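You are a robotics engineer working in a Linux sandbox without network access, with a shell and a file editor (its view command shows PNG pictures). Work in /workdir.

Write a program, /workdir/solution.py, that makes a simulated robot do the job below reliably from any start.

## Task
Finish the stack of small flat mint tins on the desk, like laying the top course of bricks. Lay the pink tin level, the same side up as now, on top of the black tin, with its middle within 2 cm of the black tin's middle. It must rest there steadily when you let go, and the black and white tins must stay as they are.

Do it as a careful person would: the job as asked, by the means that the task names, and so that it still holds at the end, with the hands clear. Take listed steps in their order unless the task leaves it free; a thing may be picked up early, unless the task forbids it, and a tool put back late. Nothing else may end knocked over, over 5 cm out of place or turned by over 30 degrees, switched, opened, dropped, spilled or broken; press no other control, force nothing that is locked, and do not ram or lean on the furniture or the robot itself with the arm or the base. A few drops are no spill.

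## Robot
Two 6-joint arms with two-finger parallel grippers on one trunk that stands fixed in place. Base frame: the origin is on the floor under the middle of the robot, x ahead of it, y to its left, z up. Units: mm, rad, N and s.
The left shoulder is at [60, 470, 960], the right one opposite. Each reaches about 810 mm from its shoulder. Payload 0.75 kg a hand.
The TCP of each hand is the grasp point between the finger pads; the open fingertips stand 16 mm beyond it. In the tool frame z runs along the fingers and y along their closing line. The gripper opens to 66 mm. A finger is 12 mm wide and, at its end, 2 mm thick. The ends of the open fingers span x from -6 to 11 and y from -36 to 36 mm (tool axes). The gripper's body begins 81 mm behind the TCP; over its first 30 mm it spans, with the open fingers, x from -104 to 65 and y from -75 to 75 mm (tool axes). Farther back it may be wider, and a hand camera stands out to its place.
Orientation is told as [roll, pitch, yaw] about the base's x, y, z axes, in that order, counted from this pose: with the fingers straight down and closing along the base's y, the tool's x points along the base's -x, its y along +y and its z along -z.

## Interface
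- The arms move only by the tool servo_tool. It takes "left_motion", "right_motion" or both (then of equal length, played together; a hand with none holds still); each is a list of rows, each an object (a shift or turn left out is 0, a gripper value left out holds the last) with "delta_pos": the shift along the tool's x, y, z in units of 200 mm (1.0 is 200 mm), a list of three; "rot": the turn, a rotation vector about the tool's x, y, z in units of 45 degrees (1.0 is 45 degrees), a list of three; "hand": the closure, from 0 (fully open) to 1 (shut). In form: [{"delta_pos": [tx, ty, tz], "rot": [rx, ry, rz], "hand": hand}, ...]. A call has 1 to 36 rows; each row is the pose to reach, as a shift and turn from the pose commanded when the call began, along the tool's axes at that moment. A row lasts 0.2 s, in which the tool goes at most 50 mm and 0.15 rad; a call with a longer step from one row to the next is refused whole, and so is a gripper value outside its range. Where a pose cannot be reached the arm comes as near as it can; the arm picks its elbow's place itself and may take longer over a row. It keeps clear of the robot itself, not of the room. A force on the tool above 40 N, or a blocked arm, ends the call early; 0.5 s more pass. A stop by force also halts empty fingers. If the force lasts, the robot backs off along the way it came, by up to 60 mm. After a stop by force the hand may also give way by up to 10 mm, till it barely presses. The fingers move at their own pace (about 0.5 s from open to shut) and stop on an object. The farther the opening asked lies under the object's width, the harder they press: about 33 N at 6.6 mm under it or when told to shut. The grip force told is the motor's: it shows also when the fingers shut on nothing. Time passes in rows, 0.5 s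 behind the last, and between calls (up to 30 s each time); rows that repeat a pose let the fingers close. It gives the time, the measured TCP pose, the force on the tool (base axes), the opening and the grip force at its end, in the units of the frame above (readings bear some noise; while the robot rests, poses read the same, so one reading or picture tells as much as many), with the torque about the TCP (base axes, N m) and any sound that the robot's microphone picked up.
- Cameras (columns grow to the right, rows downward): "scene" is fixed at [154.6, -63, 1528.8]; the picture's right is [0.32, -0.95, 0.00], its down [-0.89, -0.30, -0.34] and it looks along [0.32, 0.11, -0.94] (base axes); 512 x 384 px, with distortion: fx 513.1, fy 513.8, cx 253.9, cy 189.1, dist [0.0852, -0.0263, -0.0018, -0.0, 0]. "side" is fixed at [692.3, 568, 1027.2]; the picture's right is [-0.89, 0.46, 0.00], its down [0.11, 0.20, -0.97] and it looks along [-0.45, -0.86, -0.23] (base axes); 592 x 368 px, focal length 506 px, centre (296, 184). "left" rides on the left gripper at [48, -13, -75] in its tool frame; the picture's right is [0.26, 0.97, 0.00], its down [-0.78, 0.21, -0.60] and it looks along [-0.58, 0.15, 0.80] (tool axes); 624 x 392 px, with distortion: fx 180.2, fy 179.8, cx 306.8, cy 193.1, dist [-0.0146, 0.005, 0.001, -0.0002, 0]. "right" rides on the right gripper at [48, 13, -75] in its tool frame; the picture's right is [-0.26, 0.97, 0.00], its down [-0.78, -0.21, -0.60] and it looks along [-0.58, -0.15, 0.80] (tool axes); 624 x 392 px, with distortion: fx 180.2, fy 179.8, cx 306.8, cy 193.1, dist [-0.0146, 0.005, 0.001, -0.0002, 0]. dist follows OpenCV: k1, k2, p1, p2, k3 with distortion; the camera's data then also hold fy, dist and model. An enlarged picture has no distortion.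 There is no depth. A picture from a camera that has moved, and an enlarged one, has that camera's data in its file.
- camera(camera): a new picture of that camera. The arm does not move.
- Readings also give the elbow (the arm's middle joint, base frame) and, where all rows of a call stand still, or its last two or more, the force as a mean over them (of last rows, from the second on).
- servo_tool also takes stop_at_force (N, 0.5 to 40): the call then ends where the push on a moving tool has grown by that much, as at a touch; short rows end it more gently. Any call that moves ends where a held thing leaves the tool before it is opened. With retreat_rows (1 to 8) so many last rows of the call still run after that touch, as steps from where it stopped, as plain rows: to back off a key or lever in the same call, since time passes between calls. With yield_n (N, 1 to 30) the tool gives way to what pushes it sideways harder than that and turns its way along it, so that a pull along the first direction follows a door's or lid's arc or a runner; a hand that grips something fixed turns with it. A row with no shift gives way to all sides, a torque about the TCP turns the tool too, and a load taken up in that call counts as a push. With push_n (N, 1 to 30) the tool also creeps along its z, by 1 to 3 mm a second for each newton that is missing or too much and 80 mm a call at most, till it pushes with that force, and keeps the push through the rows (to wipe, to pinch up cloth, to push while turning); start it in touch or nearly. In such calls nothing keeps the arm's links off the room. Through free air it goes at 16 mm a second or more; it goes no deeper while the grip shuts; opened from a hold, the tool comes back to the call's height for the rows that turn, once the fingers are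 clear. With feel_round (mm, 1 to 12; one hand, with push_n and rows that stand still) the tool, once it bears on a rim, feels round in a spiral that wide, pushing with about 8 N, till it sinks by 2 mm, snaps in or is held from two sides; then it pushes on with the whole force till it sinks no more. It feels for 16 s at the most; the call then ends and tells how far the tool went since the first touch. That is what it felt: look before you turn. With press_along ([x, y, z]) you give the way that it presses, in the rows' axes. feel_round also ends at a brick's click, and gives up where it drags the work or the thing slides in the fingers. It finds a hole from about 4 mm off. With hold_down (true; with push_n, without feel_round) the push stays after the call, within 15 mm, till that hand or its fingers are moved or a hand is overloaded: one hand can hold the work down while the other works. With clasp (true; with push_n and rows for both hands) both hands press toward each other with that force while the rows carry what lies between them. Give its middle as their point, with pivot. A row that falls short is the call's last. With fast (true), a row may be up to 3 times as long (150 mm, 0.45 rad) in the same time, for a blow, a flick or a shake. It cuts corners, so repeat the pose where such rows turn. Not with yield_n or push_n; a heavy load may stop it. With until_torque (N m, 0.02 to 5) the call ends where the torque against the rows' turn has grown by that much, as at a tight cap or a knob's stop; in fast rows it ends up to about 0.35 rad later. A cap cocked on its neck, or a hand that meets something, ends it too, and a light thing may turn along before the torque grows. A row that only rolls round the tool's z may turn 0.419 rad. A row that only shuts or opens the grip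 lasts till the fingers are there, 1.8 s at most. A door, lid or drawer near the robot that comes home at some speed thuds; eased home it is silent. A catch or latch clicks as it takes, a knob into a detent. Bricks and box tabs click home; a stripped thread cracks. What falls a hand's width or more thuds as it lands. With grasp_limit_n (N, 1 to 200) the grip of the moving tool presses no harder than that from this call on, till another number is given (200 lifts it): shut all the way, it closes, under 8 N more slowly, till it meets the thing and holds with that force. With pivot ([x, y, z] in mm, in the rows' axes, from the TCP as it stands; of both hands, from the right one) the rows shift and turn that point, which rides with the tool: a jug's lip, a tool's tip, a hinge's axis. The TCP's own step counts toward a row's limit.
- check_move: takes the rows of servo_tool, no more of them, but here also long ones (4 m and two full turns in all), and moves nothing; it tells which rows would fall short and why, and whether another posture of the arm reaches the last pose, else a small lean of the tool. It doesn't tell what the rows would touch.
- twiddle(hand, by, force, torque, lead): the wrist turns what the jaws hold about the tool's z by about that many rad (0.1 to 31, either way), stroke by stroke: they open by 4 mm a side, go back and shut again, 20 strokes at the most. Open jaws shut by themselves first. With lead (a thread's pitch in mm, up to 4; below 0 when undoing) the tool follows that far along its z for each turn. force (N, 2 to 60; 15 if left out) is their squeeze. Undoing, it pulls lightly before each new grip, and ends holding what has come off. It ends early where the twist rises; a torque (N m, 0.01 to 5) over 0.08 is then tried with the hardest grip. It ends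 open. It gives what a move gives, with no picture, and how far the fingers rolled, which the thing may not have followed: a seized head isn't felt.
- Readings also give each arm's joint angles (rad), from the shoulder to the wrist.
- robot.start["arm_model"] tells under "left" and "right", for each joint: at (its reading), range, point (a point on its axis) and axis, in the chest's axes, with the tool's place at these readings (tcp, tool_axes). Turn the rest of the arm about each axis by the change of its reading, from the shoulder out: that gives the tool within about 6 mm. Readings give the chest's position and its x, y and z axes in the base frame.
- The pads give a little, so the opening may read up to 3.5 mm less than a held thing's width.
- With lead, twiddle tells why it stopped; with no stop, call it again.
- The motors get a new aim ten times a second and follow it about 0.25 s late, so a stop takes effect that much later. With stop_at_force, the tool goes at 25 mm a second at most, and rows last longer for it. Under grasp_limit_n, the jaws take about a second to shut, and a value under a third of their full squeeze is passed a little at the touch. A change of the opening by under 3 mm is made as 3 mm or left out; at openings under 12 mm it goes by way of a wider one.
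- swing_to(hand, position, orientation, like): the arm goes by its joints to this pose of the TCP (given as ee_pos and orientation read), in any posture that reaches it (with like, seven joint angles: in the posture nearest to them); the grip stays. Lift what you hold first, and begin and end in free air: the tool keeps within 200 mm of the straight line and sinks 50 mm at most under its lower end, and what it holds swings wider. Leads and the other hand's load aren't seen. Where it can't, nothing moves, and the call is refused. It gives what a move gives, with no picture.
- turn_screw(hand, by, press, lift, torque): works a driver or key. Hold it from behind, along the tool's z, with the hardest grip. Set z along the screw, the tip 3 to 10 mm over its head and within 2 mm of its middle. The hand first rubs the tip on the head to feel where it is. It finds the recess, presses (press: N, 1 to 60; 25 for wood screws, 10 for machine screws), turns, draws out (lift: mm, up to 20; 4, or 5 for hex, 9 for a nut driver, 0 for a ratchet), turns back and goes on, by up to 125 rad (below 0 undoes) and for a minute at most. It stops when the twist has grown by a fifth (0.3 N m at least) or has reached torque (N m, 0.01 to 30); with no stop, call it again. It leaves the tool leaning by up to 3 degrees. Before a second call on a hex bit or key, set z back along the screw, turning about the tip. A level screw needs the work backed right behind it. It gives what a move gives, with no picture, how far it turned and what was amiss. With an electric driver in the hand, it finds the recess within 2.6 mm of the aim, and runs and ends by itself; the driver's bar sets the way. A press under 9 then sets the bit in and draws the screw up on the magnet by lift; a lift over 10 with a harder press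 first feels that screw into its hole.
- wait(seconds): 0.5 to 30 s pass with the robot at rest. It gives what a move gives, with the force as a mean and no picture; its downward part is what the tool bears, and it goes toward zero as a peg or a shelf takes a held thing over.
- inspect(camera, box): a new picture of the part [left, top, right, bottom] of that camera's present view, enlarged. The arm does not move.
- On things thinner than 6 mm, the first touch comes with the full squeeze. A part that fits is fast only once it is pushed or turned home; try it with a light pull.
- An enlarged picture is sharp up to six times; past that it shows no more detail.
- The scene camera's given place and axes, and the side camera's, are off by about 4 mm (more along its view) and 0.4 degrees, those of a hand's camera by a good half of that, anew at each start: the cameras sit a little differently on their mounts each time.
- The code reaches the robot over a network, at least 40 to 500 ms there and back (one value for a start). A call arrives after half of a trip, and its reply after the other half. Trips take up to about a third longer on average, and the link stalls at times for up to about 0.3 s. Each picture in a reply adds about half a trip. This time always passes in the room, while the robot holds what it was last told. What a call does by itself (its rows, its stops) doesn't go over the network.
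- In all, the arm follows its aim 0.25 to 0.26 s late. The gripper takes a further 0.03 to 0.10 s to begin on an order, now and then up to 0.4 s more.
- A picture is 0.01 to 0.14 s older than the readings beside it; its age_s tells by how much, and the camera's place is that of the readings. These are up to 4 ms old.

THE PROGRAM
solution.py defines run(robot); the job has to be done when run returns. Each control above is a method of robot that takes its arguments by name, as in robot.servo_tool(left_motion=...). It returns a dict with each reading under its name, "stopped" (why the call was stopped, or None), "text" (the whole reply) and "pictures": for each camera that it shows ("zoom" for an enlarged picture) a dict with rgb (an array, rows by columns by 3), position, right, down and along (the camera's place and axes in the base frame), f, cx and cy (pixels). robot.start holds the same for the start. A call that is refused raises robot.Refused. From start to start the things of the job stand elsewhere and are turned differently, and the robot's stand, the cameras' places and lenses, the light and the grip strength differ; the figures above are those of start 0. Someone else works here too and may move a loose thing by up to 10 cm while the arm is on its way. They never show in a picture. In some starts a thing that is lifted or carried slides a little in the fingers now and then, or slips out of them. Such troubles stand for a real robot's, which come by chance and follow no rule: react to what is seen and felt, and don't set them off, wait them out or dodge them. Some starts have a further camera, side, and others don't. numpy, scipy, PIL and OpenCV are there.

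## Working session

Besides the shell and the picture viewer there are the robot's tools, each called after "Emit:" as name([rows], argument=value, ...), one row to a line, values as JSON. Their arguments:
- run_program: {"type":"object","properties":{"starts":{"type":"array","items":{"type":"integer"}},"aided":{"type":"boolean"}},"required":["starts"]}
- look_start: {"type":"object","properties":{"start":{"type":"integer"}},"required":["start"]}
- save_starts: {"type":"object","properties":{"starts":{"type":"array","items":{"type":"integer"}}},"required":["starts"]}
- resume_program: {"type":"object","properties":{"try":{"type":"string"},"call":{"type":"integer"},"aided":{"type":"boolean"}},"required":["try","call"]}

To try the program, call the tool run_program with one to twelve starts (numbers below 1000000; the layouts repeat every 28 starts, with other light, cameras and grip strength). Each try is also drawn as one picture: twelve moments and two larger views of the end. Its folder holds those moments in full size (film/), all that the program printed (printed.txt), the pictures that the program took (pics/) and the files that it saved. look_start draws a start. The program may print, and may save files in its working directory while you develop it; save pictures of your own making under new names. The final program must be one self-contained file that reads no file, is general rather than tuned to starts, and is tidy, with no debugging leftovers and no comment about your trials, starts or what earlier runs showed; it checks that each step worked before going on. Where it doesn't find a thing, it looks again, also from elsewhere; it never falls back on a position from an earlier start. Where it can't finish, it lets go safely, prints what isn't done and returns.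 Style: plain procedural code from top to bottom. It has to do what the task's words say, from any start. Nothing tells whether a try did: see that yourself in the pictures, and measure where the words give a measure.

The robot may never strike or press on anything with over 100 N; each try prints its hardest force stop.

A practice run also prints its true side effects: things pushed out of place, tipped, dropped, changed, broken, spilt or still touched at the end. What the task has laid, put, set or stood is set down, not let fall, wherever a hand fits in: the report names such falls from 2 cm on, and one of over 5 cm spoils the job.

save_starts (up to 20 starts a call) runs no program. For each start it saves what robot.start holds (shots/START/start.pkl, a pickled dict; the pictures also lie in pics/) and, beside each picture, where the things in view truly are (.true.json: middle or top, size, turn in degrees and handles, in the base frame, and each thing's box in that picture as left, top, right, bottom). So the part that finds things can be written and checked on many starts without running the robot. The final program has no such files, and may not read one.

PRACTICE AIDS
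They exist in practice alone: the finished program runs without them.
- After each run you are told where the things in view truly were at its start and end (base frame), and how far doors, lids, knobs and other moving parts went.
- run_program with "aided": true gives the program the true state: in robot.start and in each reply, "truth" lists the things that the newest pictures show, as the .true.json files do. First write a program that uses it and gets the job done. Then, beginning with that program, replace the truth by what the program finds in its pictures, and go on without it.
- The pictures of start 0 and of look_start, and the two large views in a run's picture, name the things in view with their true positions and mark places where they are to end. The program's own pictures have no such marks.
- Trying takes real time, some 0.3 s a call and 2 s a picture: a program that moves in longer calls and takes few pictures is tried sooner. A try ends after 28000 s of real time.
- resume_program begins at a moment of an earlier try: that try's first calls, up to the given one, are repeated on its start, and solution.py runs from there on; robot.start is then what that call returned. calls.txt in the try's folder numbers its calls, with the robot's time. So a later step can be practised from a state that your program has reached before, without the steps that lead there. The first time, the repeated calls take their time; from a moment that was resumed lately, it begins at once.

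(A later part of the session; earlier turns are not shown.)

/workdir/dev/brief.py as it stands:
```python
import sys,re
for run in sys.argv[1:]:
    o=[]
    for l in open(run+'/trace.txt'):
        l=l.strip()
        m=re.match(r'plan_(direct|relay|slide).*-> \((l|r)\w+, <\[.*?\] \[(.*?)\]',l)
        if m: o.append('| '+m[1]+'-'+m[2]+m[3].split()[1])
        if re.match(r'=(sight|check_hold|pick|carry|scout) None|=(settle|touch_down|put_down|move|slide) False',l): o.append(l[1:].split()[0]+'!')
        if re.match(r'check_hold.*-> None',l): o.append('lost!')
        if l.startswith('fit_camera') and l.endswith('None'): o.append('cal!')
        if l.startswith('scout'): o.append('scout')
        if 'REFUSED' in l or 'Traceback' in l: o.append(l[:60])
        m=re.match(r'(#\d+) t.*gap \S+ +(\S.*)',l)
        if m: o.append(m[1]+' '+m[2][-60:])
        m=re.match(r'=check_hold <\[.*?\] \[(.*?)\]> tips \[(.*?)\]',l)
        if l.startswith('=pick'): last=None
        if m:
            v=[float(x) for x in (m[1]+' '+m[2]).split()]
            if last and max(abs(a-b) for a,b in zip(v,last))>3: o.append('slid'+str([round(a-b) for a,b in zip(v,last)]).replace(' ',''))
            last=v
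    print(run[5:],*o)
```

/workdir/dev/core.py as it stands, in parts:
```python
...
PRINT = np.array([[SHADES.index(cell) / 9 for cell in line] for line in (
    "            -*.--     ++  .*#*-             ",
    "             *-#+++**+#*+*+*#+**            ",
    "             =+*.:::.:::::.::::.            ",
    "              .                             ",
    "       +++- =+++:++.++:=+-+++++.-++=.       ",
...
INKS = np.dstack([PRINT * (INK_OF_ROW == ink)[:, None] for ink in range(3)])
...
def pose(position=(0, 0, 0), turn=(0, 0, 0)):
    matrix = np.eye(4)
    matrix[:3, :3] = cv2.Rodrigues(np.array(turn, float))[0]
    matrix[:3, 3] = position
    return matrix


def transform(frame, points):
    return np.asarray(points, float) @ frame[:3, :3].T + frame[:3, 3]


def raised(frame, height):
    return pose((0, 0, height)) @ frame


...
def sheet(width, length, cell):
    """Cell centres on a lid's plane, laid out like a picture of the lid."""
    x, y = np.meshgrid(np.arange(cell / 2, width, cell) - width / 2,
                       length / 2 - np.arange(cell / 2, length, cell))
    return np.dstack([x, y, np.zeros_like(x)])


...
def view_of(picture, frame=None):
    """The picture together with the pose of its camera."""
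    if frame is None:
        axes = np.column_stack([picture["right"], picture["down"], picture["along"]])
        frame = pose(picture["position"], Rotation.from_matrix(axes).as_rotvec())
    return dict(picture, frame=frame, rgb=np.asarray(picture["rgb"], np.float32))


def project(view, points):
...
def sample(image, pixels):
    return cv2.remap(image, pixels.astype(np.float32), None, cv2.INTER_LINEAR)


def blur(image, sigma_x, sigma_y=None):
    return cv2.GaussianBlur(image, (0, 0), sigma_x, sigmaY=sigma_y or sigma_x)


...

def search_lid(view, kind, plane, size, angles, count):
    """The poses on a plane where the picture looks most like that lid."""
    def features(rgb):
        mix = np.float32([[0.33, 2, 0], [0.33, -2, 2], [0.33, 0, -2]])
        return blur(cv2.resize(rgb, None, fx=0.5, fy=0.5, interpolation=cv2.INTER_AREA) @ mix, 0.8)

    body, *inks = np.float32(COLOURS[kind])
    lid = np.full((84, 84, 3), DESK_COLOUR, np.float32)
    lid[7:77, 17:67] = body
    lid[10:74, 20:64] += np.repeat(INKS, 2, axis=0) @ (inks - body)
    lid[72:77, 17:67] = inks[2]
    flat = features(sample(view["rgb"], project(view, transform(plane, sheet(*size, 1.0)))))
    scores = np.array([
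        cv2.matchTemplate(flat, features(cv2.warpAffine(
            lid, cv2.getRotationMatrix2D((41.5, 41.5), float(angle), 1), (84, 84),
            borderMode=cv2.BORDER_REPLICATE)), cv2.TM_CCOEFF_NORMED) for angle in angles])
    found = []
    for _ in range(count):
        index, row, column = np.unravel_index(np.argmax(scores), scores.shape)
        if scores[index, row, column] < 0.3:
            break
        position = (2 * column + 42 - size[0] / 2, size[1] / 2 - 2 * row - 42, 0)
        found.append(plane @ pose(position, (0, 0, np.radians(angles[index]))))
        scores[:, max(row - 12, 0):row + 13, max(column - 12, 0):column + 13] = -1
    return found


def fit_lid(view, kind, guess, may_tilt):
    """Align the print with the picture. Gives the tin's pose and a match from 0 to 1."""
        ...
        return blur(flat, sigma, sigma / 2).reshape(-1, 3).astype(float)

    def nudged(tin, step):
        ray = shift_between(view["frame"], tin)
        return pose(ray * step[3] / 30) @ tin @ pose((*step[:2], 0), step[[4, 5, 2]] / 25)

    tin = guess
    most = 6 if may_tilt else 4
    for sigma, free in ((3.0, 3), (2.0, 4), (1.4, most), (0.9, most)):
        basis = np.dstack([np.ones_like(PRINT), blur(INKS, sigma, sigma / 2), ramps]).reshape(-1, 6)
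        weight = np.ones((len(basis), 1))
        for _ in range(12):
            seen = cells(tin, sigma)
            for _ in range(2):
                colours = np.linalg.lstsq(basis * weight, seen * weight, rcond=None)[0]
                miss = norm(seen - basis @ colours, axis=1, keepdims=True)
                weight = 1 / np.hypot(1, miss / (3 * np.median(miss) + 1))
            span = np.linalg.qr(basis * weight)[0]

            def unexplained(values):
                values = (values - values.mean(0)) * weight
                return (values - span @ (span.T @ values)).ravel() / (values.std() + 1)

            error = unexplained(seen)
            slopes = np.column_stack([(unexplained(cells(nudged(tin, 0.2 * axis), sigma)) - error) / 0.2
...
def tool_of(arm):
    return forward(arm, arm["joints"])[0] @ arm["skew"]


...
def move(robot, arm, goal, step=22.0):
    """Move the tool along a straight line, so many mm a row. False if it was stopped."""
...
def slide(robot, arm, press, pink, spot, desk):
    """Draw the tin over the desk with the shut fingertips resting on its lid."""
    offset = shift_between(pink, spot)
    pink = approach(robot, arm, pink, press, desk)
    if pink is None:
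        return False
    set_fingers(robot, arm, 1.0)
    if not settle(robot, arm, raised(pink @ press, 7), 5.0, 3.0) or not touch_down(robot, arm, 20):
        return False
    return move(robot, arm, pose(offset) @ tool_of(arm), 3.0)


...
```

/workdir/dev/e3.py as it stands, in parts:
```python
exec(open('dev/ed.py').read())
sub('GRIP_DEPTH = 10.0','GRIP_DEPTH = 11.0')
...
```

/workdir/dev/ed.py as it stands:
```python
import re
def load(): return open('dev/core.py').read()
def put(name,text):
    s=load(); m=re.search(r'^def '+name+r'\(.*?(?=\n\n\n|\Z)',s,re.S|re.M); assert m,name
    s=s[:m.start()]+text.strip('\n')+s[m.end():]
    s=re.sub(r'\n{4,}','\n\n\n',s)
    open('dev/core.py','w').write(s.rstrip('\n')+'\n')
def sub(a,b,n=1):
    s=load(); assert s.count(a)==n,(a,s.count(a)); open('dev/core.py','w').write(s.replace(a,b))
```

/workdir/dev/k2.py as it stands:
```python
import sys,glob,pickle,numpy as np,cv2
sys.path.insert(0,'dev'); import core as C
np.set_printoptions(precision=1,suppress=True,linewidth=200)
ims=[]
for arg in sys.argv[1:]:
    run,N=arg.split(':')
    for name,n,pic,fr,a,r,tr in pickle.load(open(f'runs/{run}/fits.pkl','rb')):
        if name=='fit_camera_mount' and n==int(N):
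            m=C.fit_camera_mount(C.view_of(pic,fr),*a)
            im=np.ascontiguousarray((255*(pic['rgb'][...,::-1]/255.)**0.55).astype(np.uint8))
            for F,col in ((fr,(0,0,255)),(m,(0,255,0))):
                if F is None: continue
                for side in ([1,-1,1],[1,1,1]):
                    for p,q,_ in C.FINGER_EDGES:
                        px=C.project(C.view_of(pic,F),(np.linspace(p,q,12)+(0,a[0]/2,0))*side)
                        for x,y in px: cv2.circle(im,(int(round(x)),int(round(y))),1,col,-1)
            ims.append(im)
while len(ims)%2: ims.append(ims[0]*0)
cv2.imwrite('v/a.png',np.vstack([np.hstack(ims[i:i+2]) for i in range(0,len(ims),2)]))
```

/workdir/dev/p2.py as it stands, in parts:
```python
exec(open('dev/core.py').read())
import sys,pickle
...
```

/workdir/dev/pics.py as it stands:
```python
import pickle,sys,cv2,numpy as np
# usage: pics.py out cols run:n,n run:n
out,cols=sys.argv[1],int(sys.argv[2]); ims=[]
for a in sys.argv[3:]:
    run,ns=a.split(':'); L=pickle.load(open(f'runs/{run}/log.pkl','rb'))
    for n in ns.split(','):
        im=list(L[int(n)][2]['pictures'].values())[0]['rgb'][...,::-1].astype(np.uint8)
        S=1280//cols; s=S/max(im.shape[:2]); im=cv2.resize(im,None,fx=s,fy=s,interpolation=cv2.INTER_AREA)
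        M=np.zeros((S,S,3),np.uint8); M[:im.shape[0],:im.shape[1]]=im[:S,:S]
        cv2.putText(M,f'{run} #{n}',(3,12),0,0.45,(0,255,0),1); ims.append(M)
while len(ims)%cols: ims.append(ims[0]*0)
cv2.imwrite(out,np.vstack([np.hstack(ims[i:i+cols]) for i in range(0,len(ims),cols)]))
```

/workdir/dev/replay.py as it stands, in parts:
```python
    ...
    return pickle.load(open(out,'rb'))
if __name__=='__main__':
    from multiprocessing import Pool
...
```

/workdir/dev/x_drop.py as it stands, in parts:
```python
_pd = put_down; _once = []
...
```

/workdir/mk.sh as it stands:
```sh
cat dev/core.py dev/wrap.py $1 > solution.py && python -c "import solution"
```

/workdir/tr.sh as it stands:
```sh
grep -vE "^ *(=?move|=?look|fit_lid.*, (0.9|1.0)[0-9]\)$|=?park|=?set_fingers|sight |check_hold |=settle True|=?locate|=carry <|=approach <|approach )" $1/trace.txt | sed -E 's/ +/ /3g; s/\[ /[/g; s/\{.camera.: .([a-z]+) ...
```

```bash
cd /workdir && sh tr.sh runs/011_start23 200 | awk '/^plan_slide/,/^=slide/' | grep -v inspect; sh tr.sh runs/011_start12 200 | awk '/^plan_slide/,/^=slide/' | grep -v inspect | tail -13;  grep -h ^plan_slide runs/011_start12/trace.txt
```

```text
plan_slide (left, right) <[556.8 38.4 737.8] [0. 0. 178.1]> {} -> (left, <[7. -8.1 12.2] [-27.9 22.1 -93.6]>, <[544.8 50.4 737.8] [0. 0. 178.1]>) [0.0s]
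slide  left <[7. -8.1 12.2] [-27.9 22.1 -93.6]> <[556.8 38.4 737.8] [0. 0. 178.1]> <[544.8 50.4 737.8] [0. 0. 178.1]> {}
    calibrate  left {}
        #18 t43.0 l rows 23 at [480.0, 171.5, 803.3] [1.5 34.2 90.6] F [-14.4, 7.0, 4.2] gap 66.0/0.0 
      fit_camera_mount {} 66.00 -> <[51.9 -13.2 -81.1] [-36.6 0.1 75.3]>
    =calibrate None
      #20 t46.6 l rows 13 at [548.5, 48.5, 888.8] [-27.4 21.9 84.9] F [-18.0, 15.9, -0.1] gap 66.0/0.0 
      #21 t49.4 l rows 10 at [552.4, 44.8, 826.3] [-28.3 22. 84.4] F [4.4, -1.4, 5.2] gap 66.0/0.0 
    =sight <[555.8 45.3 743.3] [0. 0. 178.1]> skew [-0.8 -1.8 3.8] tips [-3.3 8.4 70.8]
      #23 t52.1 l rows 8 at [548.5, 53.9, 790.3] [-27.4 25.5 87.1] F [3.9, -5.3, 4.5] gap 66.0/0.1 
    =sight <[556.5 45.8 744.2] [0. 0. 178.1]> skew [-1.3 -1.2 3.6] tips [1.1 0.3 34.8]
    #25 t54.5 l rows 4 at [549.3, 55.6, 787.9] [-27.6 25.4 87.4] F [5.7, -3.8, 3.8] gap 0.0/25.9 
  settle  left <[549.8 54.1 763.4] [-27.9 22.1 84.5]> 5.00 3.00
      #26 t57.1 l rows 9 at [550.3, 52.2, 764.8] [-27.5 25.2 87.3] F [-15.4, 13.4, 6.2] gap 0.0/25.9 
  touch_down  left 20
    #27 t58.8 l rows 5 at [550.7, 52.3, 763.1] [-27.8 25.1 87.2] F [-17.1, 13.7, 4.8] gap 0.0/25.3 
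    #28 t60.5 l rows 5 at [551.0, 51.5, 762.8] [-28.1 25.2 87.1] F [1.6, -0.9, 5.1] gap 0.0/25.1 
    #29 t62.3 l rows 5 at [550.4, 51.5, 760.0] [-27.9 25.1 87.2] F [-0.4, 0.1, 4.7] gap 0.0/25.5 
    #30 t64.0 l rows 5 at [550.4, 51.6, 759.1] [-27.8 25.2 87.3] F [-2.2, 0.7, 5.7] gap 0.0/25.9 
    #31 t65.8 l rows 5 at [550.4, 51.7, 758.9] [-27.9 25.1 87. ] F [-8.4, 8.3, 8.5] gap 0.0/25.7 
  =touch_down True
    #32 t68.5 l rows 10 at [537.7, 64.7, 759.0] [-27.6 24.7 87. ] F [16.4, -14.1, -4.6] gap 0.0/25.2 
=slide True
      #77 t134.0 r rows 8 at [526.7, -85.5, 785.6] [21.8 17.5 -84.6] F [4.1, 3.5, 4.6] gap 65.9/0.0 
    =sight <[537.6 -78.2 737.2] [0. 0. 177.4]> skew [-0.3 -1.3 0.9] tips [5. 0.8 35.3]
    #79 t136.2 r rows 4 at [526.6, -85.8, 785.2] [21.8 17.4 -84.5] F [4.5, 2.5, 4.8] gap 0.0/24.1 
  settle  right <[532.5 -85. 758.1] [19.6 15.9 -87.2]> 5.00 3.00
      #80 t138.8 r rows 10 at [531.9, -84.8, 758.5] [20. 16.9 -85.7] F [-16.1, -12.8, 5.2] gap 0.0/24.4 
  touch_down  right 20
    #81 t140.5 r rows 5 at [531.9, -84.9, 754.9] [19.3 16.8 -85.9] F [-17.2, -12.1, 5.0] gap 0.0/24.5 
    #82 t142.2 r rows 5 at [532.1, -85.3, 754.4] [19.3 16.8 -85.9] F [-7.1, -4.4, 7.0] gap 0.0/24.6 
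    #83 t143.8 r rows 5 at [532.3, -85.2, 754.3] [19.4 16.8 -85.8] F [-2.5, -2.3, 7.2] gap 0.0/24.0 
    #84 t145.5 r rows 5 at [532.5, -85.1, 754.0] [19.4 16.8 -85.8] F [-15.6, -11.8, 8.6] gap 0.0/24.1 
  =touch_down True
    #85 t149.2 r rows 15 at [560.1, -86.4, 753.9] [19.3 16.9 -85.5] F [-20.0, -12.1, 10.1] gap 0.0/24.2 
=slide True
plan_slide (left, right) <[531.3 -69.8 733.3] [  0.    0.  177.4]> {} -> (right, <[ 4.7  7.  13.8] [19.6 15.9 95.4]>, <[561.3 -75.8 733.3] [  0.    0.  177.4]>) [0.1s]
```

```bash
cd /workdir && cat > dev/e4.py <<'E'
exec(open('dev/ed.py').read())
sub('''    return move(robot, arm, pose(offset) @ tool_of(arm), 3.0)''','''    # Aiming a little under the lid keeps a light push on it all the way.
    return move(robot, arm, raised(pose(offset) @ tool_of(arm), -5), 3.0)''')
E
python dev/e4.py && cat > dev/x_scout.py <<'E'

_loc = locate; _pd = put_down; _once = []; _cnt = {'pink': 0, 'black': 0}
def _case(robot): return int(round(abs(robot.start['left_ee_pos'][0]) * 10)) % 4
def locate(robot, camera, view, kind):
    c = _case(robot)
    if camera == 'scene' and c < 2 and (kind == 'pink' or c == 1) and _cnt[kind] < (2 if kind == 'pink' else 1):
        _cnt[kind] += 1
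        return None
    return _loc(robot, camera, view, kind)
def put_down(robot, arm, grip, place):
    c = _case(robot)
    if not _once and c >= 2:
        _once.append(1); print('dev turn')
        return _pd(robot, arm, grip, pose((10, 45, 0)) @ place @ pose(turn=(0, 0, np.radians(80 if c == 2 else 45) * arm['side'])))
    return _pd(robot, arm, grip, place)
E
sh mk.sh dev/x_scout.py && echo ok
```

```text
ok
```

Emit:
run_program(starts=[26,19,24,21], aided=true)

```text
start 26: the program ran to its end; ended at 167 s after 103 calls; force stops 0; side effects: none; picture: runs/012_start26/film.png
truly, at the start (base frame, mm): mint tin middle [534.0, 82.0, 732.0], turned 180.0 degrees; mint tin middle [530.0, -90.0, 746.0], turned 180.0 degrees; mint tin middle [530.0, -90.0, 732.0], turned 180.0 degrees; portable speaker volume dial middle [690.0, -19.0, 796.0], turned to 0.0 degrees (shut 0.0, open 180.0); computer mouse middle [730.0, 250.0, 746.0], turned -160.0 degrees; mouse mat middle [740.0, 220.0, 726.0], turned -176.0 degrees; portable speaker middle [730.0, -15.0, 754.0], turned -175.0 degrees
truly, at the end (base frame, mm): mint tin middle [528.0, -92.0, 760.0], turned -179.0 degrees; mint tin middle [530.0, -90.0, 746.0], turned -180.0 degrees
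truly, parts that move: portable speaker volume dial turns from 0 (shut) to 180 (open) degrees: 0 at the start, 0 to 0 on the way, 0 at the end; hair clip jaw turns from 0 (shut) to 30 (open) degrees: -0 at the start, -0 to -0 on the way, -0 at the end; portable speaker power button slides from 0 (shut) to 2 (open) mm: -0 at the start, -0 to -0 on the way, -0 at the end; laptop lid turns from 0 (shut) to 115 (open) degrees: -0 at the start, -0 to -0 on the way, -0 at the end
Done: the pink tin lies on the black tin.

start 19: the program ran to its end; ended at 157 s after 86 calls; force stops 0; side effects: none; picture: runs/012_start19/film.png
truly, at the start (base frame, mm): mint tin middle [472.0, 108.0, 732.0], turned 180.0 degrees; mint tin middle [530.0, -90.0, 746.0], turned 180.0 degrees; mint tin middle [530.0, -90.0, 732.0], turned 180.0 degrees; computer mouse middle [730.0, 250.0, 746.0], turned -160.0 degrees; mouse mat middle [740.0, 220.0, 726.0], turned -176.0 degrees; portable speaker volume dial middle [690.0, -19.0, 796.0], turned to 0.0 degrees (shut 0.0, open 180.0); bottle cap middle [540.0, 650.0, 876.0], turned 180.0 degrees; hair clip jaw middle [451.0, 610.0, 732.0], turned to -0.0 degrees (shut 0.0, open 30.0); hair clip middle [450.0, 610.0, 728.0], turned -150.0 degrees; portable speaker middle [730.0, -15.0, 754.0], turned -175.0 degrees; laptop lid middle [786.0, 510.0, 859.0], turned to -0.0 degrees (shut 0.0, open 115.0); drinking bottle middle [540.0, 650.0, 806.0], turned 180.0 degrees; laptop middle [787.0, 510.0, 848.0], turned -90.0 degrees; laptop stand middle [779.0, 510.0, 789.0], turned -90.0 degrees
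truly, at the end (base frame, mm): mint tin middle [530.0, -93.0, 760.0], turned 180.0 degrees; mint tin middle [529.0, -90.0, 746.0], turned 180.0 degrees; bottle cap middle [540.0, 650.0, 876.0], turned 180.0 degrees; drinking bottle middle [540.0, 650.0, 806.0], turned 180.0 degrees; cup lid middle [460.0, 770.0, 894.0], turned 180.0 degrees; takeaway cup middle [460.0, 770.0, 805.0], turned 180.0 degrees
truly, parts that move: portable speaker volume dial turns from 0 (shut) to 180 (open) degrees: 0 at the start, 0 to 0 on the way, 0 at the end; hair clip jaw turns from 0 (shut) to 30 (open) degrees: -0 at the start, -0 to -0 on the way, -0 at the end; laptop lid turns from 0 (shut) to 115 (open) degrees: -0 at the start, -0 to -0 on the way, -0 at the end; portable speaker power button slides from 0 (shut) to 2 (open) mm: -0 at the start, -0 to -0 on the way, -0 at the end
Done: the pink tin lies on the black tin.

start 24: the program ran to its end; ended at 218 s after 123 calls; force stops 0; side effects: none; picture: runs/012_start24/film.png
truly, at the start (base frame, mm): mint tin middle [547.0, 131.0, 732.0], turned 180.0 degrees; mint tin middle [530.0, -90.0, 746.0], turned 180.0 degrees; mint tin middle [530.0, -90.0, 732.0], turned 180.0 degrees; portable speaker volume dial middle [690.0, -19.0, 796.0], turned to 0.0 degrees (shut 0.0, open 180.0); computer mouse middle [730.0, 250.0, 746.0], turned -160.0 degrees
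truly, at the end (base frame, mm): mint tin middle [531.0, -93.0, 760.0], turned -179.0 degrees; mint tin middle [530.0, -90.0, 746.0], turned 180.0 degrees; hair clip jaw middle [451.0, 610.0, 732.0], turned to -0.0 degrees (shut 0.0, open 30.0); hair clip middle [450.0, 610.0, 728.0], turned -150.0 degrees; drinking bottle middle [540.0, 650.0, 806.0], turned 180.0 degrees; cup lid middle [460.0, 770.0, 894.0], turned 180.0 degrees
truly, parts that move: portable speaker volume dial turns from 0 (shut) to 180 (open) degrees: 0 at the start, 0 to 0 on the way, 0 at the end; hair clip jaw turns from 0 (shut) to 30 (open) degrees: -0 at the start, -0 to -0 on the way, -0 at the end; portable speaker power button slides from 0 (shut) to 2 (open) mm: -0 at the start, -0 to -0 on the way, -0 at the end; laptop lid turns from 0 (shut) to 115 (open) degrees: -0 at the start, -0 to -0 on the way, -0 at the end
dev turn
Done: the pink tin lies on the black tin.

start 21: the program ran to its end; ended at 326 s after 199 calls; force stops 0; side effects: none; picture: runs/012_start21/film.png
truly, at the start (base frame, mm): mint tin middle [517.0, 208.0, 732.0], turned 180.0 degrees; mint tin middle [530.0, -90.0, 746.0], turned 180.0 degrees; mint tin middle [530.0, -90.0, 732.0], turned 180.0 degrees; computer mouse middle [730.0, 250.0, 746.0], turned -160.0 degrees; portable speaker volume dial middle [690.0, -19.0, 796.0], turned to 0.0 degrees (shut 0.0, open 180.0); mouse mat middle [740.0, 220.0, 726.0], turned -176.0 degrees; bottle cap middle [540.0, 650.0, 876.0], turned 180.0 degrees; hair clip jaw middle [451.0, 610.0, 732.0], turned to -0.0 degrees (shut 0.0, open 30.0); hair clip middle [450.0, 610.0, 728.0], turned -150.0 degrees; drinking bottle middle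 [540.0, 650.0, 806.0], turned 180.0 degrees
truly, at the end (base frame, mm): mint tin middle [529.0, -92.0, 760.0], turned 180.0 degrees; mint tin middle [530.0, -90.0, 746.0], turned 180.0 degrees; bottle cap middle [540.0, 650.0, 876.0], turned 180.0 degrees; hair clip jaw middle [451.0, 610.0, 732.0], turned to -0.0 degrees (shut 0.0, open 30.0); hair clip middle [450.0, 610.0, 728.0], turned -150.0 degrees; drinking bottle middle [540.0, 650.0, 806.0], turned 180.0 degrees; cup lid middle [460.0, 770.0, 894.0], turned 180.0 degrees
truly, parts that move: portable speaker volume dial turns from 0 (shut) to 180 (open) degrees: 0 at the start, 0 to 0 on the way, 0 at the end; hair clip jaw turns from 0 (shut) to 30 (open) degrees: -0 at the start, -0 to -0 on the way, -0 at the end; portable speaker power button slides from 0 (shut) to 2 (open) mm: -0 at the start, -0 to -0 on the way, -0 at the end; laptop lid turns from 0 (shut) to 115 (open) degrees: -0 at the start, -0 to -0 on the way, -0 at the end
dev turn
Done: the pink tin lies on the black tin.
```

```bash
cd /workdir && python dev/brief.py runs/012_*; for r in runs/012_*; do echo $r; grep -E "^=survey|=scout|camera scene|#[0-9]+ camera" $r/trace.txt | sed -E 's/ +/ /g; s/\[ /[/g; s/\{.camera.: //; s/\.0//g' | cut -c1-100; done
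```

```text
012_start19 scout | relay-l25. cal! cal! cal! | direct-r25.
012_start21 | relay-l25. sight! pick! | relay-l25. slid[0,1,0,0,0,5] slid[4,-13,0,0,0,4] slid[5,-12,0,1,0,-5] | relay-l-10. check_hold! carry! | relay-l-10. check_hold! carry! | relay-l-10. | direct-r35. slid[2,5,1,0,0,6]
012_start24 | relay-l20. sight! pick! | relay-l25. slid[-4,-2,-1,0,0,1] settle! carry! put_down! | relay-l-25. check_hold! carry! | direct-r35.
012_start26 scout | relay-l30. #27 ng left the tool; the commanded pose is now the measured one move! settle! carry! | direct-r30. #54 ng left the tool; the commanded pose is now the measured one move! settle! carry! put_down! | direct-r55.
runs/012_start19
 #3 camera 'scene'} [([472, 108, 732], 180), ([530, -90, 746], 180)]
 #4 camera 'scene'} [([472, 108, 732], 180), ([530, -90, 746], 180)]
 #7 camera 'left'} [([472, 108, 732], 180), ([530, -90, 746], 180)]
 =scout <[482.5 97.1 755.7] [0. 0. -174.9]>
=survey (<[485.2 96.2 749.2] [0. 0. -174.9]>, <[531. -95.7 763.2] [0. 0. 180.]>, {})
 #46 camera 'scene'} [([432, -3, 732], 176), ([530, -90, 746], 180)]
=survey (<[433.5 -8.5 749.2] [0. 0. 175.8]>, <[531. -95.7 763.2] [0. 0. 180.]>, {})
 #82 camera 'scene'} [([530, -93, 760], 180), ([529, -90, 746], 180)]
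=survey (<[530.8 -98.6 777.2] [0. 0. 179.5]>, <[531. -95.7 763.2] [0. 0. 180.]>, {})
runs/012_start21
 #3 camera 'scene'} [([517, 208, 732], 180), ([530, -90, 746], 180)]
=survey (<[516.6 204. 742.3] [0. 0. 179.9]>, <[529. -94.1 756.3] [0. 0. -180.]>, {})
 #15 camera 'scene'} [([504, 266, 732], 180), ([530, -90, 746], 180)]
=survey (<[503.3 262.3 742.2] [0. 0. 179.8]>, <[529. -94.1 756.2] [0. 0. 180.]>, {})
 #58 camera 'scene'} [([449, 24, 732], -137), ([530, -90, 746], 180)]
=survey (<[448.2 20.3 742.3] [0. 0. -137.2]>, <[529. -94.1 756.3] [0. 0. 180.]>, {})
 #91 camera 'scene'} [([443, 31, 732], -137), ([530, -90, 746], 180)]
=survey (<[442.5 27.1 742.3] [0. 0. -137.2]>, <[528.9 -94.1 756.3] [0. 0. 180.]>, {})
 #124 camera 'scene'} [([436, 36, 732], -137), ([530, -90, 746], 180)]
=survey (<[435.7 32.4 742.4] [0. 0. -137.3]>, <[528.9 -94.1 756.4] [0. 0. -180.]>, {})
 #158 camera 'scene'} [([426, 22, 732], 180), ([530, -90, 746], 180)]
=survey (<[425.5 18. 742.3] [0. 0. 179.8]>, <[529. -94.1 756.3] [0. 0. -180.]>, {})
 #195 camera 'scene'} [([529, -92, 760], 180), ([530, -90, 746], 180)]
=survey (<[528.5 -95.5 770.3] [0. 0. 179.7]>, <[529. -94.1 756.3] [0. 0. -180.]>, {})
runs/012_start24
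 #3 camera 'scene'} [([547, 131, 732], 180), ([530, -90, 746], 180)]
=survey (<[544.6 130.1 733.3] [0. 0. -179.6]>, <[529. -91.4 747.3] [0. 0. -179.6]>, {})
 #15 camera 'scene'} [([527, 78, 732], 179), ([530, -90, 746], 180)]
=survey (<[525. 76.7 733.2] [0. 0. 179.4]>, <[529. -91.4 747.2] [0. 0. -179.6]>, {})
 #45 camera 'scene'} [([475, 22, 732], -139), ([530, -90, 746], 180)]
=survey (<[472.7 20.4 733.2] [0. 0. -138.6]>, <[529. -91.4 747.2] [0. 0. -179.6]>, {})
 #78 camera 'scene'} [([453, 15, 732], 179), ([530, -90, 746], 180)]
=survey (<[450.7 13.6 733.3] [0. 0. 179.6]>, <[529. -91.4 747.3] [0. 0. -179.6]>, {})
 #119 camera 'scene'} [([531, -93, 760], -179), ([530, -90, 746], 180)]
=survey (<[530.1 -93.9 761.3] [0. 0. -179.1]>, <[529. -91.4 747.3] [0. 0. -179.6]>, {})
runs/012_start26
 #3 camera 'scene'} [([534, 82, 732], 180), ([530, -90, 746], 180)]
 #5 camera 'scene'} [([534, 82, 732], 180), ([530, -90, 746], 180)]
 #8 camera 'left'} [([534, 82, 732], 180), ([530, -90, 746], 180)]
 =scout <[535.5 78.2 744.5] [0. 0. -178.1]>
=survey (<[537.1 79.4 738.7] [0. 0. -178.1]>, <[533.3 -91.5 752.7] [0. 0. -179.9]>, {})
 #31 camera 'scene'} [([488, 38, 732], 180), ([530, -90, 746], 180)]
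=survey (<[491.1 37. 738.7] [0. 0. 180.]>, <[533.3 -91.5 752.7] [0. 0. -179.9]>, {})
 #58 camera 'scene'} [([519, -34, 749], -180), ([530, -91, 746], -180)]
=survey (<[522.3 -31.6 753.4] [30. -0.2 -179.8]>, <[533.2 -92. 752.7] [0. 0. -179.7]>, {})
 #99 camera 'scene'} [([528, -92, 760], -179), ([530, -90, 746], -180)]
=survey (<[531.7 -92.8 766.7] [0. 0. -178.4]>, <[533.2 -92. 752.7] [0. 0. -179.7]>, {})
```

```bash
cd /workdir && grep -B3 "fit_camera.*None" runs/012_start19/trace.txt | grep '#' | cut -c1-130; grep -B5 "=check_hold None" runs/012_start21/trace.txt runs/012_start24/trace.txt | grep -E "#|fit_lid" | sed -E 's/ +/ /g' | cut -c18-200;  sh tr.sh runs/012_start21 150 | awk '/#74 /,/#84 /'
```

```text
          #11 t28.2 l rows 24 at [499.7, 56.0, 818.2] [ 5.4 35.3 93. ] F [-14.9, 10.7, 4.2] gap 65.9/0.0  
        #12 inspect {'camera': 'left', 'box': [168, 103, 452, 283]} [([472.0, 108.0, 732.0], 180.0), ([530.0, -90.0, 746.0], 180.0
          #13 t30.6 l rows 6 at [480.6, 51.3, 827.9] [ 4.7 36.4 92.6] F [21.4, -14.1, -6.0] gap 65.9/0.1  
        #14 inspect {'camera': 'left', 'box': [168, 103, 452, 283]} [([472.0, 108.0, 732.0], 180.0), ([530.0, -90.0, 746.0], 180.0
          #15 t33.1 l rows 7 at [500.1, 109.6, 830.8] [ 4.4 36.7 92.4] F [19.4, -12.0, -7.0] gap 65.9/0.0  
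        #16 inspect {'camera': 'left', 'box': [168, 103, 452, 283]} [([472.0, 108.0, 732.0], 180.0), ([530.0, -90.0, 746.0], 180.0
trace.txt- #75 inspect {'camera': 'left', 'box': [185, 0, 496, 241]} [([449.0, 25.0, 753.0], -137.0), ([530.0, -90.0, 746.0], 180.0)]
trace.txt- fit_lid {} pink <[ 0.8 -0. 6.6] [10. 0. 90.]> True -> (<[-2.6 0.7 11. ] [ 7.7 2.4 88.9]>, 0.65)
trace.txt- fit_lid {} pink <[ 0.8 -0. 6.6] [10. 0. 90.]> True -> (<[-2.6 0.7 11. ] [ 7.7 2.4 88.9]>, 0.65)
trace.txt- #106 inspect {'camera': 'left', 'box': [185, 0, 496, 241]} [([442.0, 29.0, 753.0], -137.0), ([530.0, -90.0, 746.0], 180.0)]
trace.txt- fit_lid {} pink <[-1.1 0. 7. ] [10. 0. 90.]> True -> (<[-4.6 0.7 11.6] [ 7.5 1.8 89.1]>, 0.75)
trace.txt- fit_lid {} pink <[0.8 0. 6.6] [10. 0. 90.]> True -> (<[-4.8 0.7 11.8] [ 7.4 1.9 89. ]>, 0.72)
trace.txt- #62 inspect {'camera': 'left', 'box': [170, 31, 465, 223]} [([458.0, 11.0, 756.0], 179.0), ([530.0, -90.0, 746.0], 180.0)]
trace.txt- fit_lid {} pink <[-0.5 0.5 11.2] [25.5 -0.2 90. ]> True -> (<[-23.9 5.6 47.5] [11.9 8.6 84.2]>, 0.34)
trace.txt- fit_lid {} pink <[-2.3 0.5 12. ] [25.5 -0.2 90. ]> True -> (<[-23.4 5.6 46.7] [12.4 8.4 84.4]>, 0.36)
        #74 t125.3 l rows 6 at [448.8, 17.6, 764.4] [1.9 -11.6 -48.8] F [15.3, -17.7, -9.9] gap 49.0/30.2 
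        #75 inspect left [([449.0, 25.0, 753.0], -137.0), ([530.0, -90.0, 746.0], 180.0)]
        fit_lid {} pink <[0.8 -0. 6.6] [10. 0. 90.]> True -> (<[-2.6 0.7 11. ] [7.7 2.4 88.9]>, 0.65)
        fit_lid {} pink <[0.8 -0. 6.6] [10. 0. 90.]> True -> (<[-2.6 0.7 11. ] [7.7 2.4 88.9]>, 0.65)
    =check_hold None
  =carry None
=transfer False
touch_down  left 60
  #76 t127.2 l rows 5 at [447.5, 19.7, 762.3] [2. -11.2 -48.8] F [3.9, -3.9, 4.7] gap 49.0/30.0 
  #77 t128.7 l rows 5 at [447.5, 19.9, 760.5] [2. -11.3 -48.8] F [2.7, -3.2, 4.3] gap 49.0/30.0 
  #78 t130.3 l rows 5 at [446.5, 21.1, 756.0] [2.4 -10.8 -48.8] F [-6.7, 8.6, 4.6] gap 49.0/30.2 
  #79 t131.8 l rows 5 at [444.7, 22.3, 751.9] [2.2 -10.3 -48.7] F [-5.5, 6.3, 3.7] gap 49.0/30.4 
  #80 t133.4 l rows 5 at [444.5, 23.1, 749.8] [2.3 -10.1 -48.8] F [-9.3, 12.8, 3.9] gap 49.0/29.8 
  #81 t135.0 l rows 5 at [443.0, 23.9, 746.9] [2.1 -9.6 -48.7] F [-14.7, 17.4, 3.7] gap 49.0/30.2 
  #82 t136.5 l rows 5 at [442.8, 23.9, 744.9] [2.2 -9.4 -48.9] F [-15.1, 17.8, 5.6] gap 49.0/30.1 
  #83 t138.1 l rows 5 at [443.2, 23.4, 744.9] [2.2 -9.5 -48.9] F [-3.2, 4.9, 6.7] gap 49.0/30.3 
  #84 t139.7 l rows 5 at [443.7, 23.1, 745.0] [2.2 -9.3 -48.8] F [-6.8, 8.8, 8.5] gap 49.0/29.3 
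```

```bash
cd /workdir && python dev/replay.py runs/012_* runs/011_* runs/010_* && python dev/k2.py 012_start19:12 012_start19:16 && cp v/a.png v/b.png && python dev/pics.py v/a.png 3 012_start21:75,106 012_start24:62 && python -c "
import cv2,numpy as np
a=cv2.imread('v/a.png')[:280];b=cv2.imread('v/b.png');b=np.pad(b,((0,0),(0,a.shape[1]-b.shape[1]),(0,0)));cv2.imwrite('v/a.png',np.vstack([b,a]))"
```

```text
[33, 65, 45, 42, 31, 49, 57, 29, 25, 35, 36, 33, 30, 36]
```

View /workdir/v/a.png

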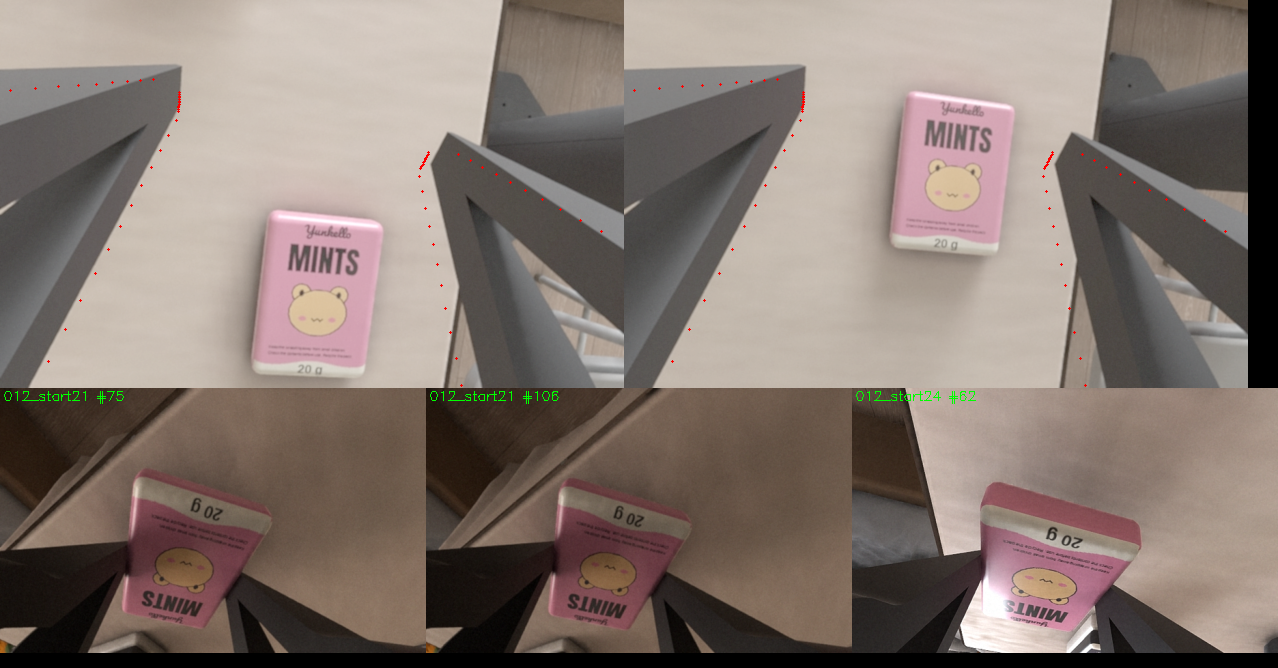

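```bash
cd /workdir && cat > dev/k4.py <<'E'
import sys,glob,pickle,numpy as np,cv2
sys.path.insert(0,'dev'); import core as C
ims=[]
for arg in sys.argv[1:]:
    run,N=arg.split(':')
    for name,n,pic,fr,a,r,tr in pickle.load(open(f'runs/{run}/fits.pkl','rb')):
        if name=='find_lid' and n==int(N):
            v=C.view_of(pic,fr); t,m=C.fit_lid(v,a[0],a[1] if r is None else r,True); print(arg,m)
            flat=C.sample(v['rgb'],C.project(v,C.transform(t,C.sheet(60,80,0.25))))[...,::-1]; flat=flat*(230/np.percentile(flat,99))
            T=np.zeros(flat.shape[:2],np.float32); T[32:-32,32:-32]=cv2.resize(C.PRINT,(176,256))
            e=cv2.Canny(np.uint8(T>0.5)*255,50,100)>0; flat[e]=(0,255,0); ims.append(flat.clip(0,255).astype(np.uint8))
cv2.imwrite('v/a.png',np.hstack(ims))
E
python dev/k4.py 012_start21:75 012_start21:106 012_start24:62 012_start21:72 010_start18:30; grep -h fit_lid runs/01[012]_*/trace.txt | grep -oE "[0-9.]+\)$" | tr -d ')' | sort -n | awk '{printf "%.1f\n", $1-0.049}' | uniq -c
```

```text
012_start21:75 0.6466531558528315
012_start21:106 0.7236237528967825
012_start24:62 0.36349215246941896
010_start18:30 0.9442474562875733
     85 -0.0
      5 0.1
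      3 0.2
      6 0.3
      2 0.6
      2 0.7
      9 0.8
    424 0.9
     69 1.0
```

View /workdir/v/a.png

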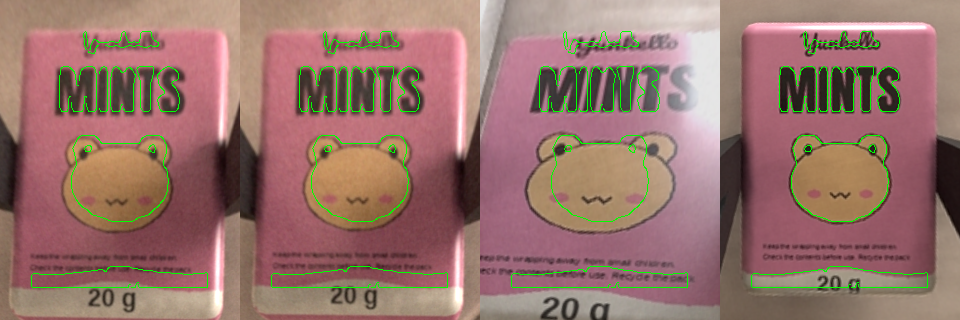

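```bash
cd /workdir && cat > dev/k5.py <<'E'
import sys,glob,pickle,numpy as np,cv2
from multiprocessing import Pool
cv2.setNumThreads(1)
src=open('dev/core.py').read()
def mk(*subs):
    s=src
    for a,b in subs:
        assert a in s,a; s=s.replace(a,b)
    G={}; exec(s,G); return G
QUAD=('''basis = np.dstack([np.ones_like(PRINT), blur(INKS, sigma, sigma / 2), ramps]).reshape(-1, 6)''','''basis = np.dstack([np.ones_like(PRINT), blur(INKS, sigma, sigma / 2)]+[ramps[...,0]**i*ramps[...,1]**j for i in range(DEG+1) for j in range(DEG+1) if 0<i+j<=TOT]).reshape(PRINT.size, -1)''')
def q(d,t): return (QUAD[0],QUAD[1].replace('DEG',str(d)).replace('TOT',str(t)))
NOW=('3 * np.median(miss) + 1','6 * np.median(miss) + 1')
FINE=('((3.0, 3), (2.0, 4), (1.4, most), (0.9, most))','((3.0, 3), (2.0, 3), (1.4, 4), (1.4, most), (0.9, most))')
V={'base':mk(),'q22':mk(q(2,2)),'q24':mk(q(2,4)),'soft':mk(NOW),'q24soft':mk(q(2,4),NOW),'fine':mk(FINE)}
def work(f):
    out=[]
    for name,n,pic,fr,a,r,tr in pickle.load(open(f,'rb')):
        if name!='find_lid' or abs(fr[2,3])>200: continue
        row=[]
        for k,G in V.items():
            v=G['view_of'](pic,fr); best=None
            for st in G['search_lid'](v,a[0],a[1],(160,160),range(-24,25,6),1)+[a[1]]:
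                t,m=G['fit_lid'](v,a[0],st,True)
                if best is None or m>best[1]: best=(t,m)
                if m>0.8: break
            row.append(best)
        out.append((f[5:-9],n,a[0],row))
    return out
if __name__=='__main__':
    R=sum(Pool(2).map(work,sorted(glob.glob('runs/01[012]*/fits.pkl'))),[])
    M=np.array([[b[1] for b in r[3]] for r in R]); print(list(V),len(R)); ok=M.max(1)>0.8
    print('median',np.median(M[ok],0).round(3),'<.9',(M[ok]<.9).sum(0),'<.8',(M[ok]<.8).sum(0))
    for r,m in zip(R,M):
        ref=r[3][int(np.argmax(m))][0]; d=[np.linalg.norm(b[0][:3,3]-ref[:3,3]) for b in r[3]]
        if m.min()<0.9 or max(d)>1.5: print(r[0],r[1],r[2],m.round(2),np.round(d,1))
E
export OMP_NUM_THREADS=1 OPENBLAS_NUM_THREADS=1; time python dev/k5.py
```

```text
['base', 'q22', 'q24', 'soft', 'q24soft', 'fine'] 316
median [0.969 0.98  0.982 0.957 0.973 0.969] <.9 [13  3  0 22  3 13] <.8 [2 2 0 1 0 1]
010_start13 12 pink [0. 0. 0. 0. 0. 0.] [  0.  107.5  22.6   4.1  19.7   5.3]
010_start13 65 pink [0.9  0.97 0.98 0.87 0.97 0.9 ] [0.6 0.  0.  0.7 0.1 0.6]
010_start13 67 pink [0.89 0.97 0.98 0.87 0.97 0.89] [0.9 0.1 0.  1.  0.1 0.9]
010_start13 71 pink [0.88 0.97 0.97 0.86 0.96 0.88] [1.1 0.1 0.  1.2 0.1 1.1]
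010_start13 82 pink [0.88 0.97 0.97 0.85 0.96 0.88] [0.7 0.1 0.  0.8 0.1 0.7]
010_start18 12 pink [0. 0. 0. 0. 0. 0.] [ 0.  13.8 11.4 14.8 12.9 21.5]
010_start18 72 black [0.99 0.99 0.99 0.98 0.99 0.99] [0.  0.3 0.1 2.1 1.3 0.1]
010_start9 12 pink [0. 0. 0. 0. 0. 0.] [0.  4.  7.2 0.4 8.2 0.9]
011_start0 23 black [0.99 0.99 0.99 0.99 0.99 1.  ] [0.  0.3 1.2 1.8 1.6 0. ]
011_start0 49 black [0.99 0.99 0.99 0.98 0.99 0.99] [0.  0.2 0.4 2.1 1.  0. ]
011_start12 24 pink [0.95 0.95 0.97 0.92 0.95 0.95] [0.8 0.4 0.  3.2 0.2 0.8]
011_start12 29 pink [0.94 0.95 0.97 0.91 0.95 0.95] [2.6 0.4 0.  2.8 0.4 0.6]
011_start23 12 pink [0. 0. 0. 0. 0. 0.] [ 0.  13.5 50.1  0.7 55.7  3.7]
011_start23 93 black [0.99 1.   0.99 0.99 0.99 0.99] [0.  0.  0.5 1.6 1.1 0. ]
011_start23 122 pink [0.93 0.95 0.97 0.9  0.97 0.93] [1.1 0.4 0.  1.5 0.3 1.1]
011_start23 125 pink [0.91 0.95 0.97 0.9  0.97 0.92] [1.4 0.3 0.  1.5 0.2 1.2]
011_start23 127 pink [0.92 0.95 0.97 0.89 0.96 0.92] [0.9 0.2 0.  1.2 0.1 0.8]
011_start23 136 pink [0.92 0.95 0.97 0.9  0.97 0.92] [1.4 0.4 0.  1.7 0.2 1.4]
012_start21 12 pink [0. 0. 0. 0. 0. 0.] [ 0.  44.4  4.1 11.7 89.9 11.9]
012_start21 36 pink [0.91 0.94 0.94 0.9  0.93 0.91] [0.1 0.1 0.  0.2 0.3 0.1]
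012_start21 38 pink [0.92 0.92 0.93 0.89 0.91 0.92] [0.2 0.4 0.  0.2 0.1 0.2]
012_start21 52 pink [0.88 0.91 0.93 0.85 0.91 0.88] [1.7 4.3 0.  1.7 0.1 1.7]
012_start21 69 pink [0.88 0.93 0.93 0.86 0.91 0.88] [1.6 0.  0.2 1.8 0.2 1.8]
012_start21 71 pink [0.87 0.93 0.93 0.85 0.91 0.87] [2.6 0.  0.2 2.4 0.3 2.5]
012_start21 75 pink [0.65 0.62 0.91 0.68 0.89 0.65] [8.  8.3 0.  7.7 0.2 7.9]
012_start21 102 pink [0.89 0.94 0.94 0.87 0.92 0.89] [0.6 0.1 0.  1.9 0.1 0.5]
012_start21 106 pink [0.75 0.69 0.91 0.82 0.89 0.87] [5.6 6.3 0.  4.  0.1 2.7]
012_start21 135 pink [0.89 0.94 0.94 0.87 0.92 0.89] [1.2 0.  0.1 2.4 0.2 1.1]
012_start21 137 pink [0.9  0.95 0.95 0.89 0.93 0.9 ] [0.4 0.1 0.  0.4 0.1 0.4]
012_start21 141 pink [0.87 0.91 0.92 0.84 0.9  0.87] [3.1 1.8 0.  3.1 0.2 2.5]
012_start21 143 pink [0.9  0.94 0.97 0.87 0.95 0.9 ] [1.8 1.2 0.  1.6 0.1 1.7]
012_start21 145 pink [0.91 0.95 0.97 0.89 0.95 0.91] [1.1 0.8 0.  1.1 0.1 1.1]
012_start21 152 pink [0.91 0.94 0.97 0.88 0.95 0.91] [1.7 1.2 0.  1.4 0.1 1.7]
012_start24 12 pink [0.   0.   0.02 0.   0.06 0.  ] [44.9 41.1 13.2 44.6  0.  47. ]
012_start24 32 pink [0.94 0.95 0.96 0.91 0.94 0.94] [1.3 0.4 0.  1.5 0.  1.2]
012_start24 56 pink [0.91 0.95 0.96 0.9  0.94 0.91] [0.3 0.3 0.  0.4 0.3 0.4]
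012_start24 60 pink [0.9  0.9  0.94 0.88 0.92 0.9 ] [2.3 2.4 0.  2.3 1.3 2.3]
012_start24 62 pink [0.36 0.34 0.67 0.31 0.63 0.45] [36.3  7.5  0.  37.8  1.3 31.7]
012_start26 77 pink [0.93 0.94 0.98 0.93 0.97 0.93] [1.9 1.5 0.  1.6 0.3 2. ]
012_start26 82 pink [0.91 0.94 0.97 0.9  0.97 0.91] [1.9 1.  0.  1.9 0.1 1.8]
real	1m29.272s
user	2m46.030s
sys	0m0.239s
```

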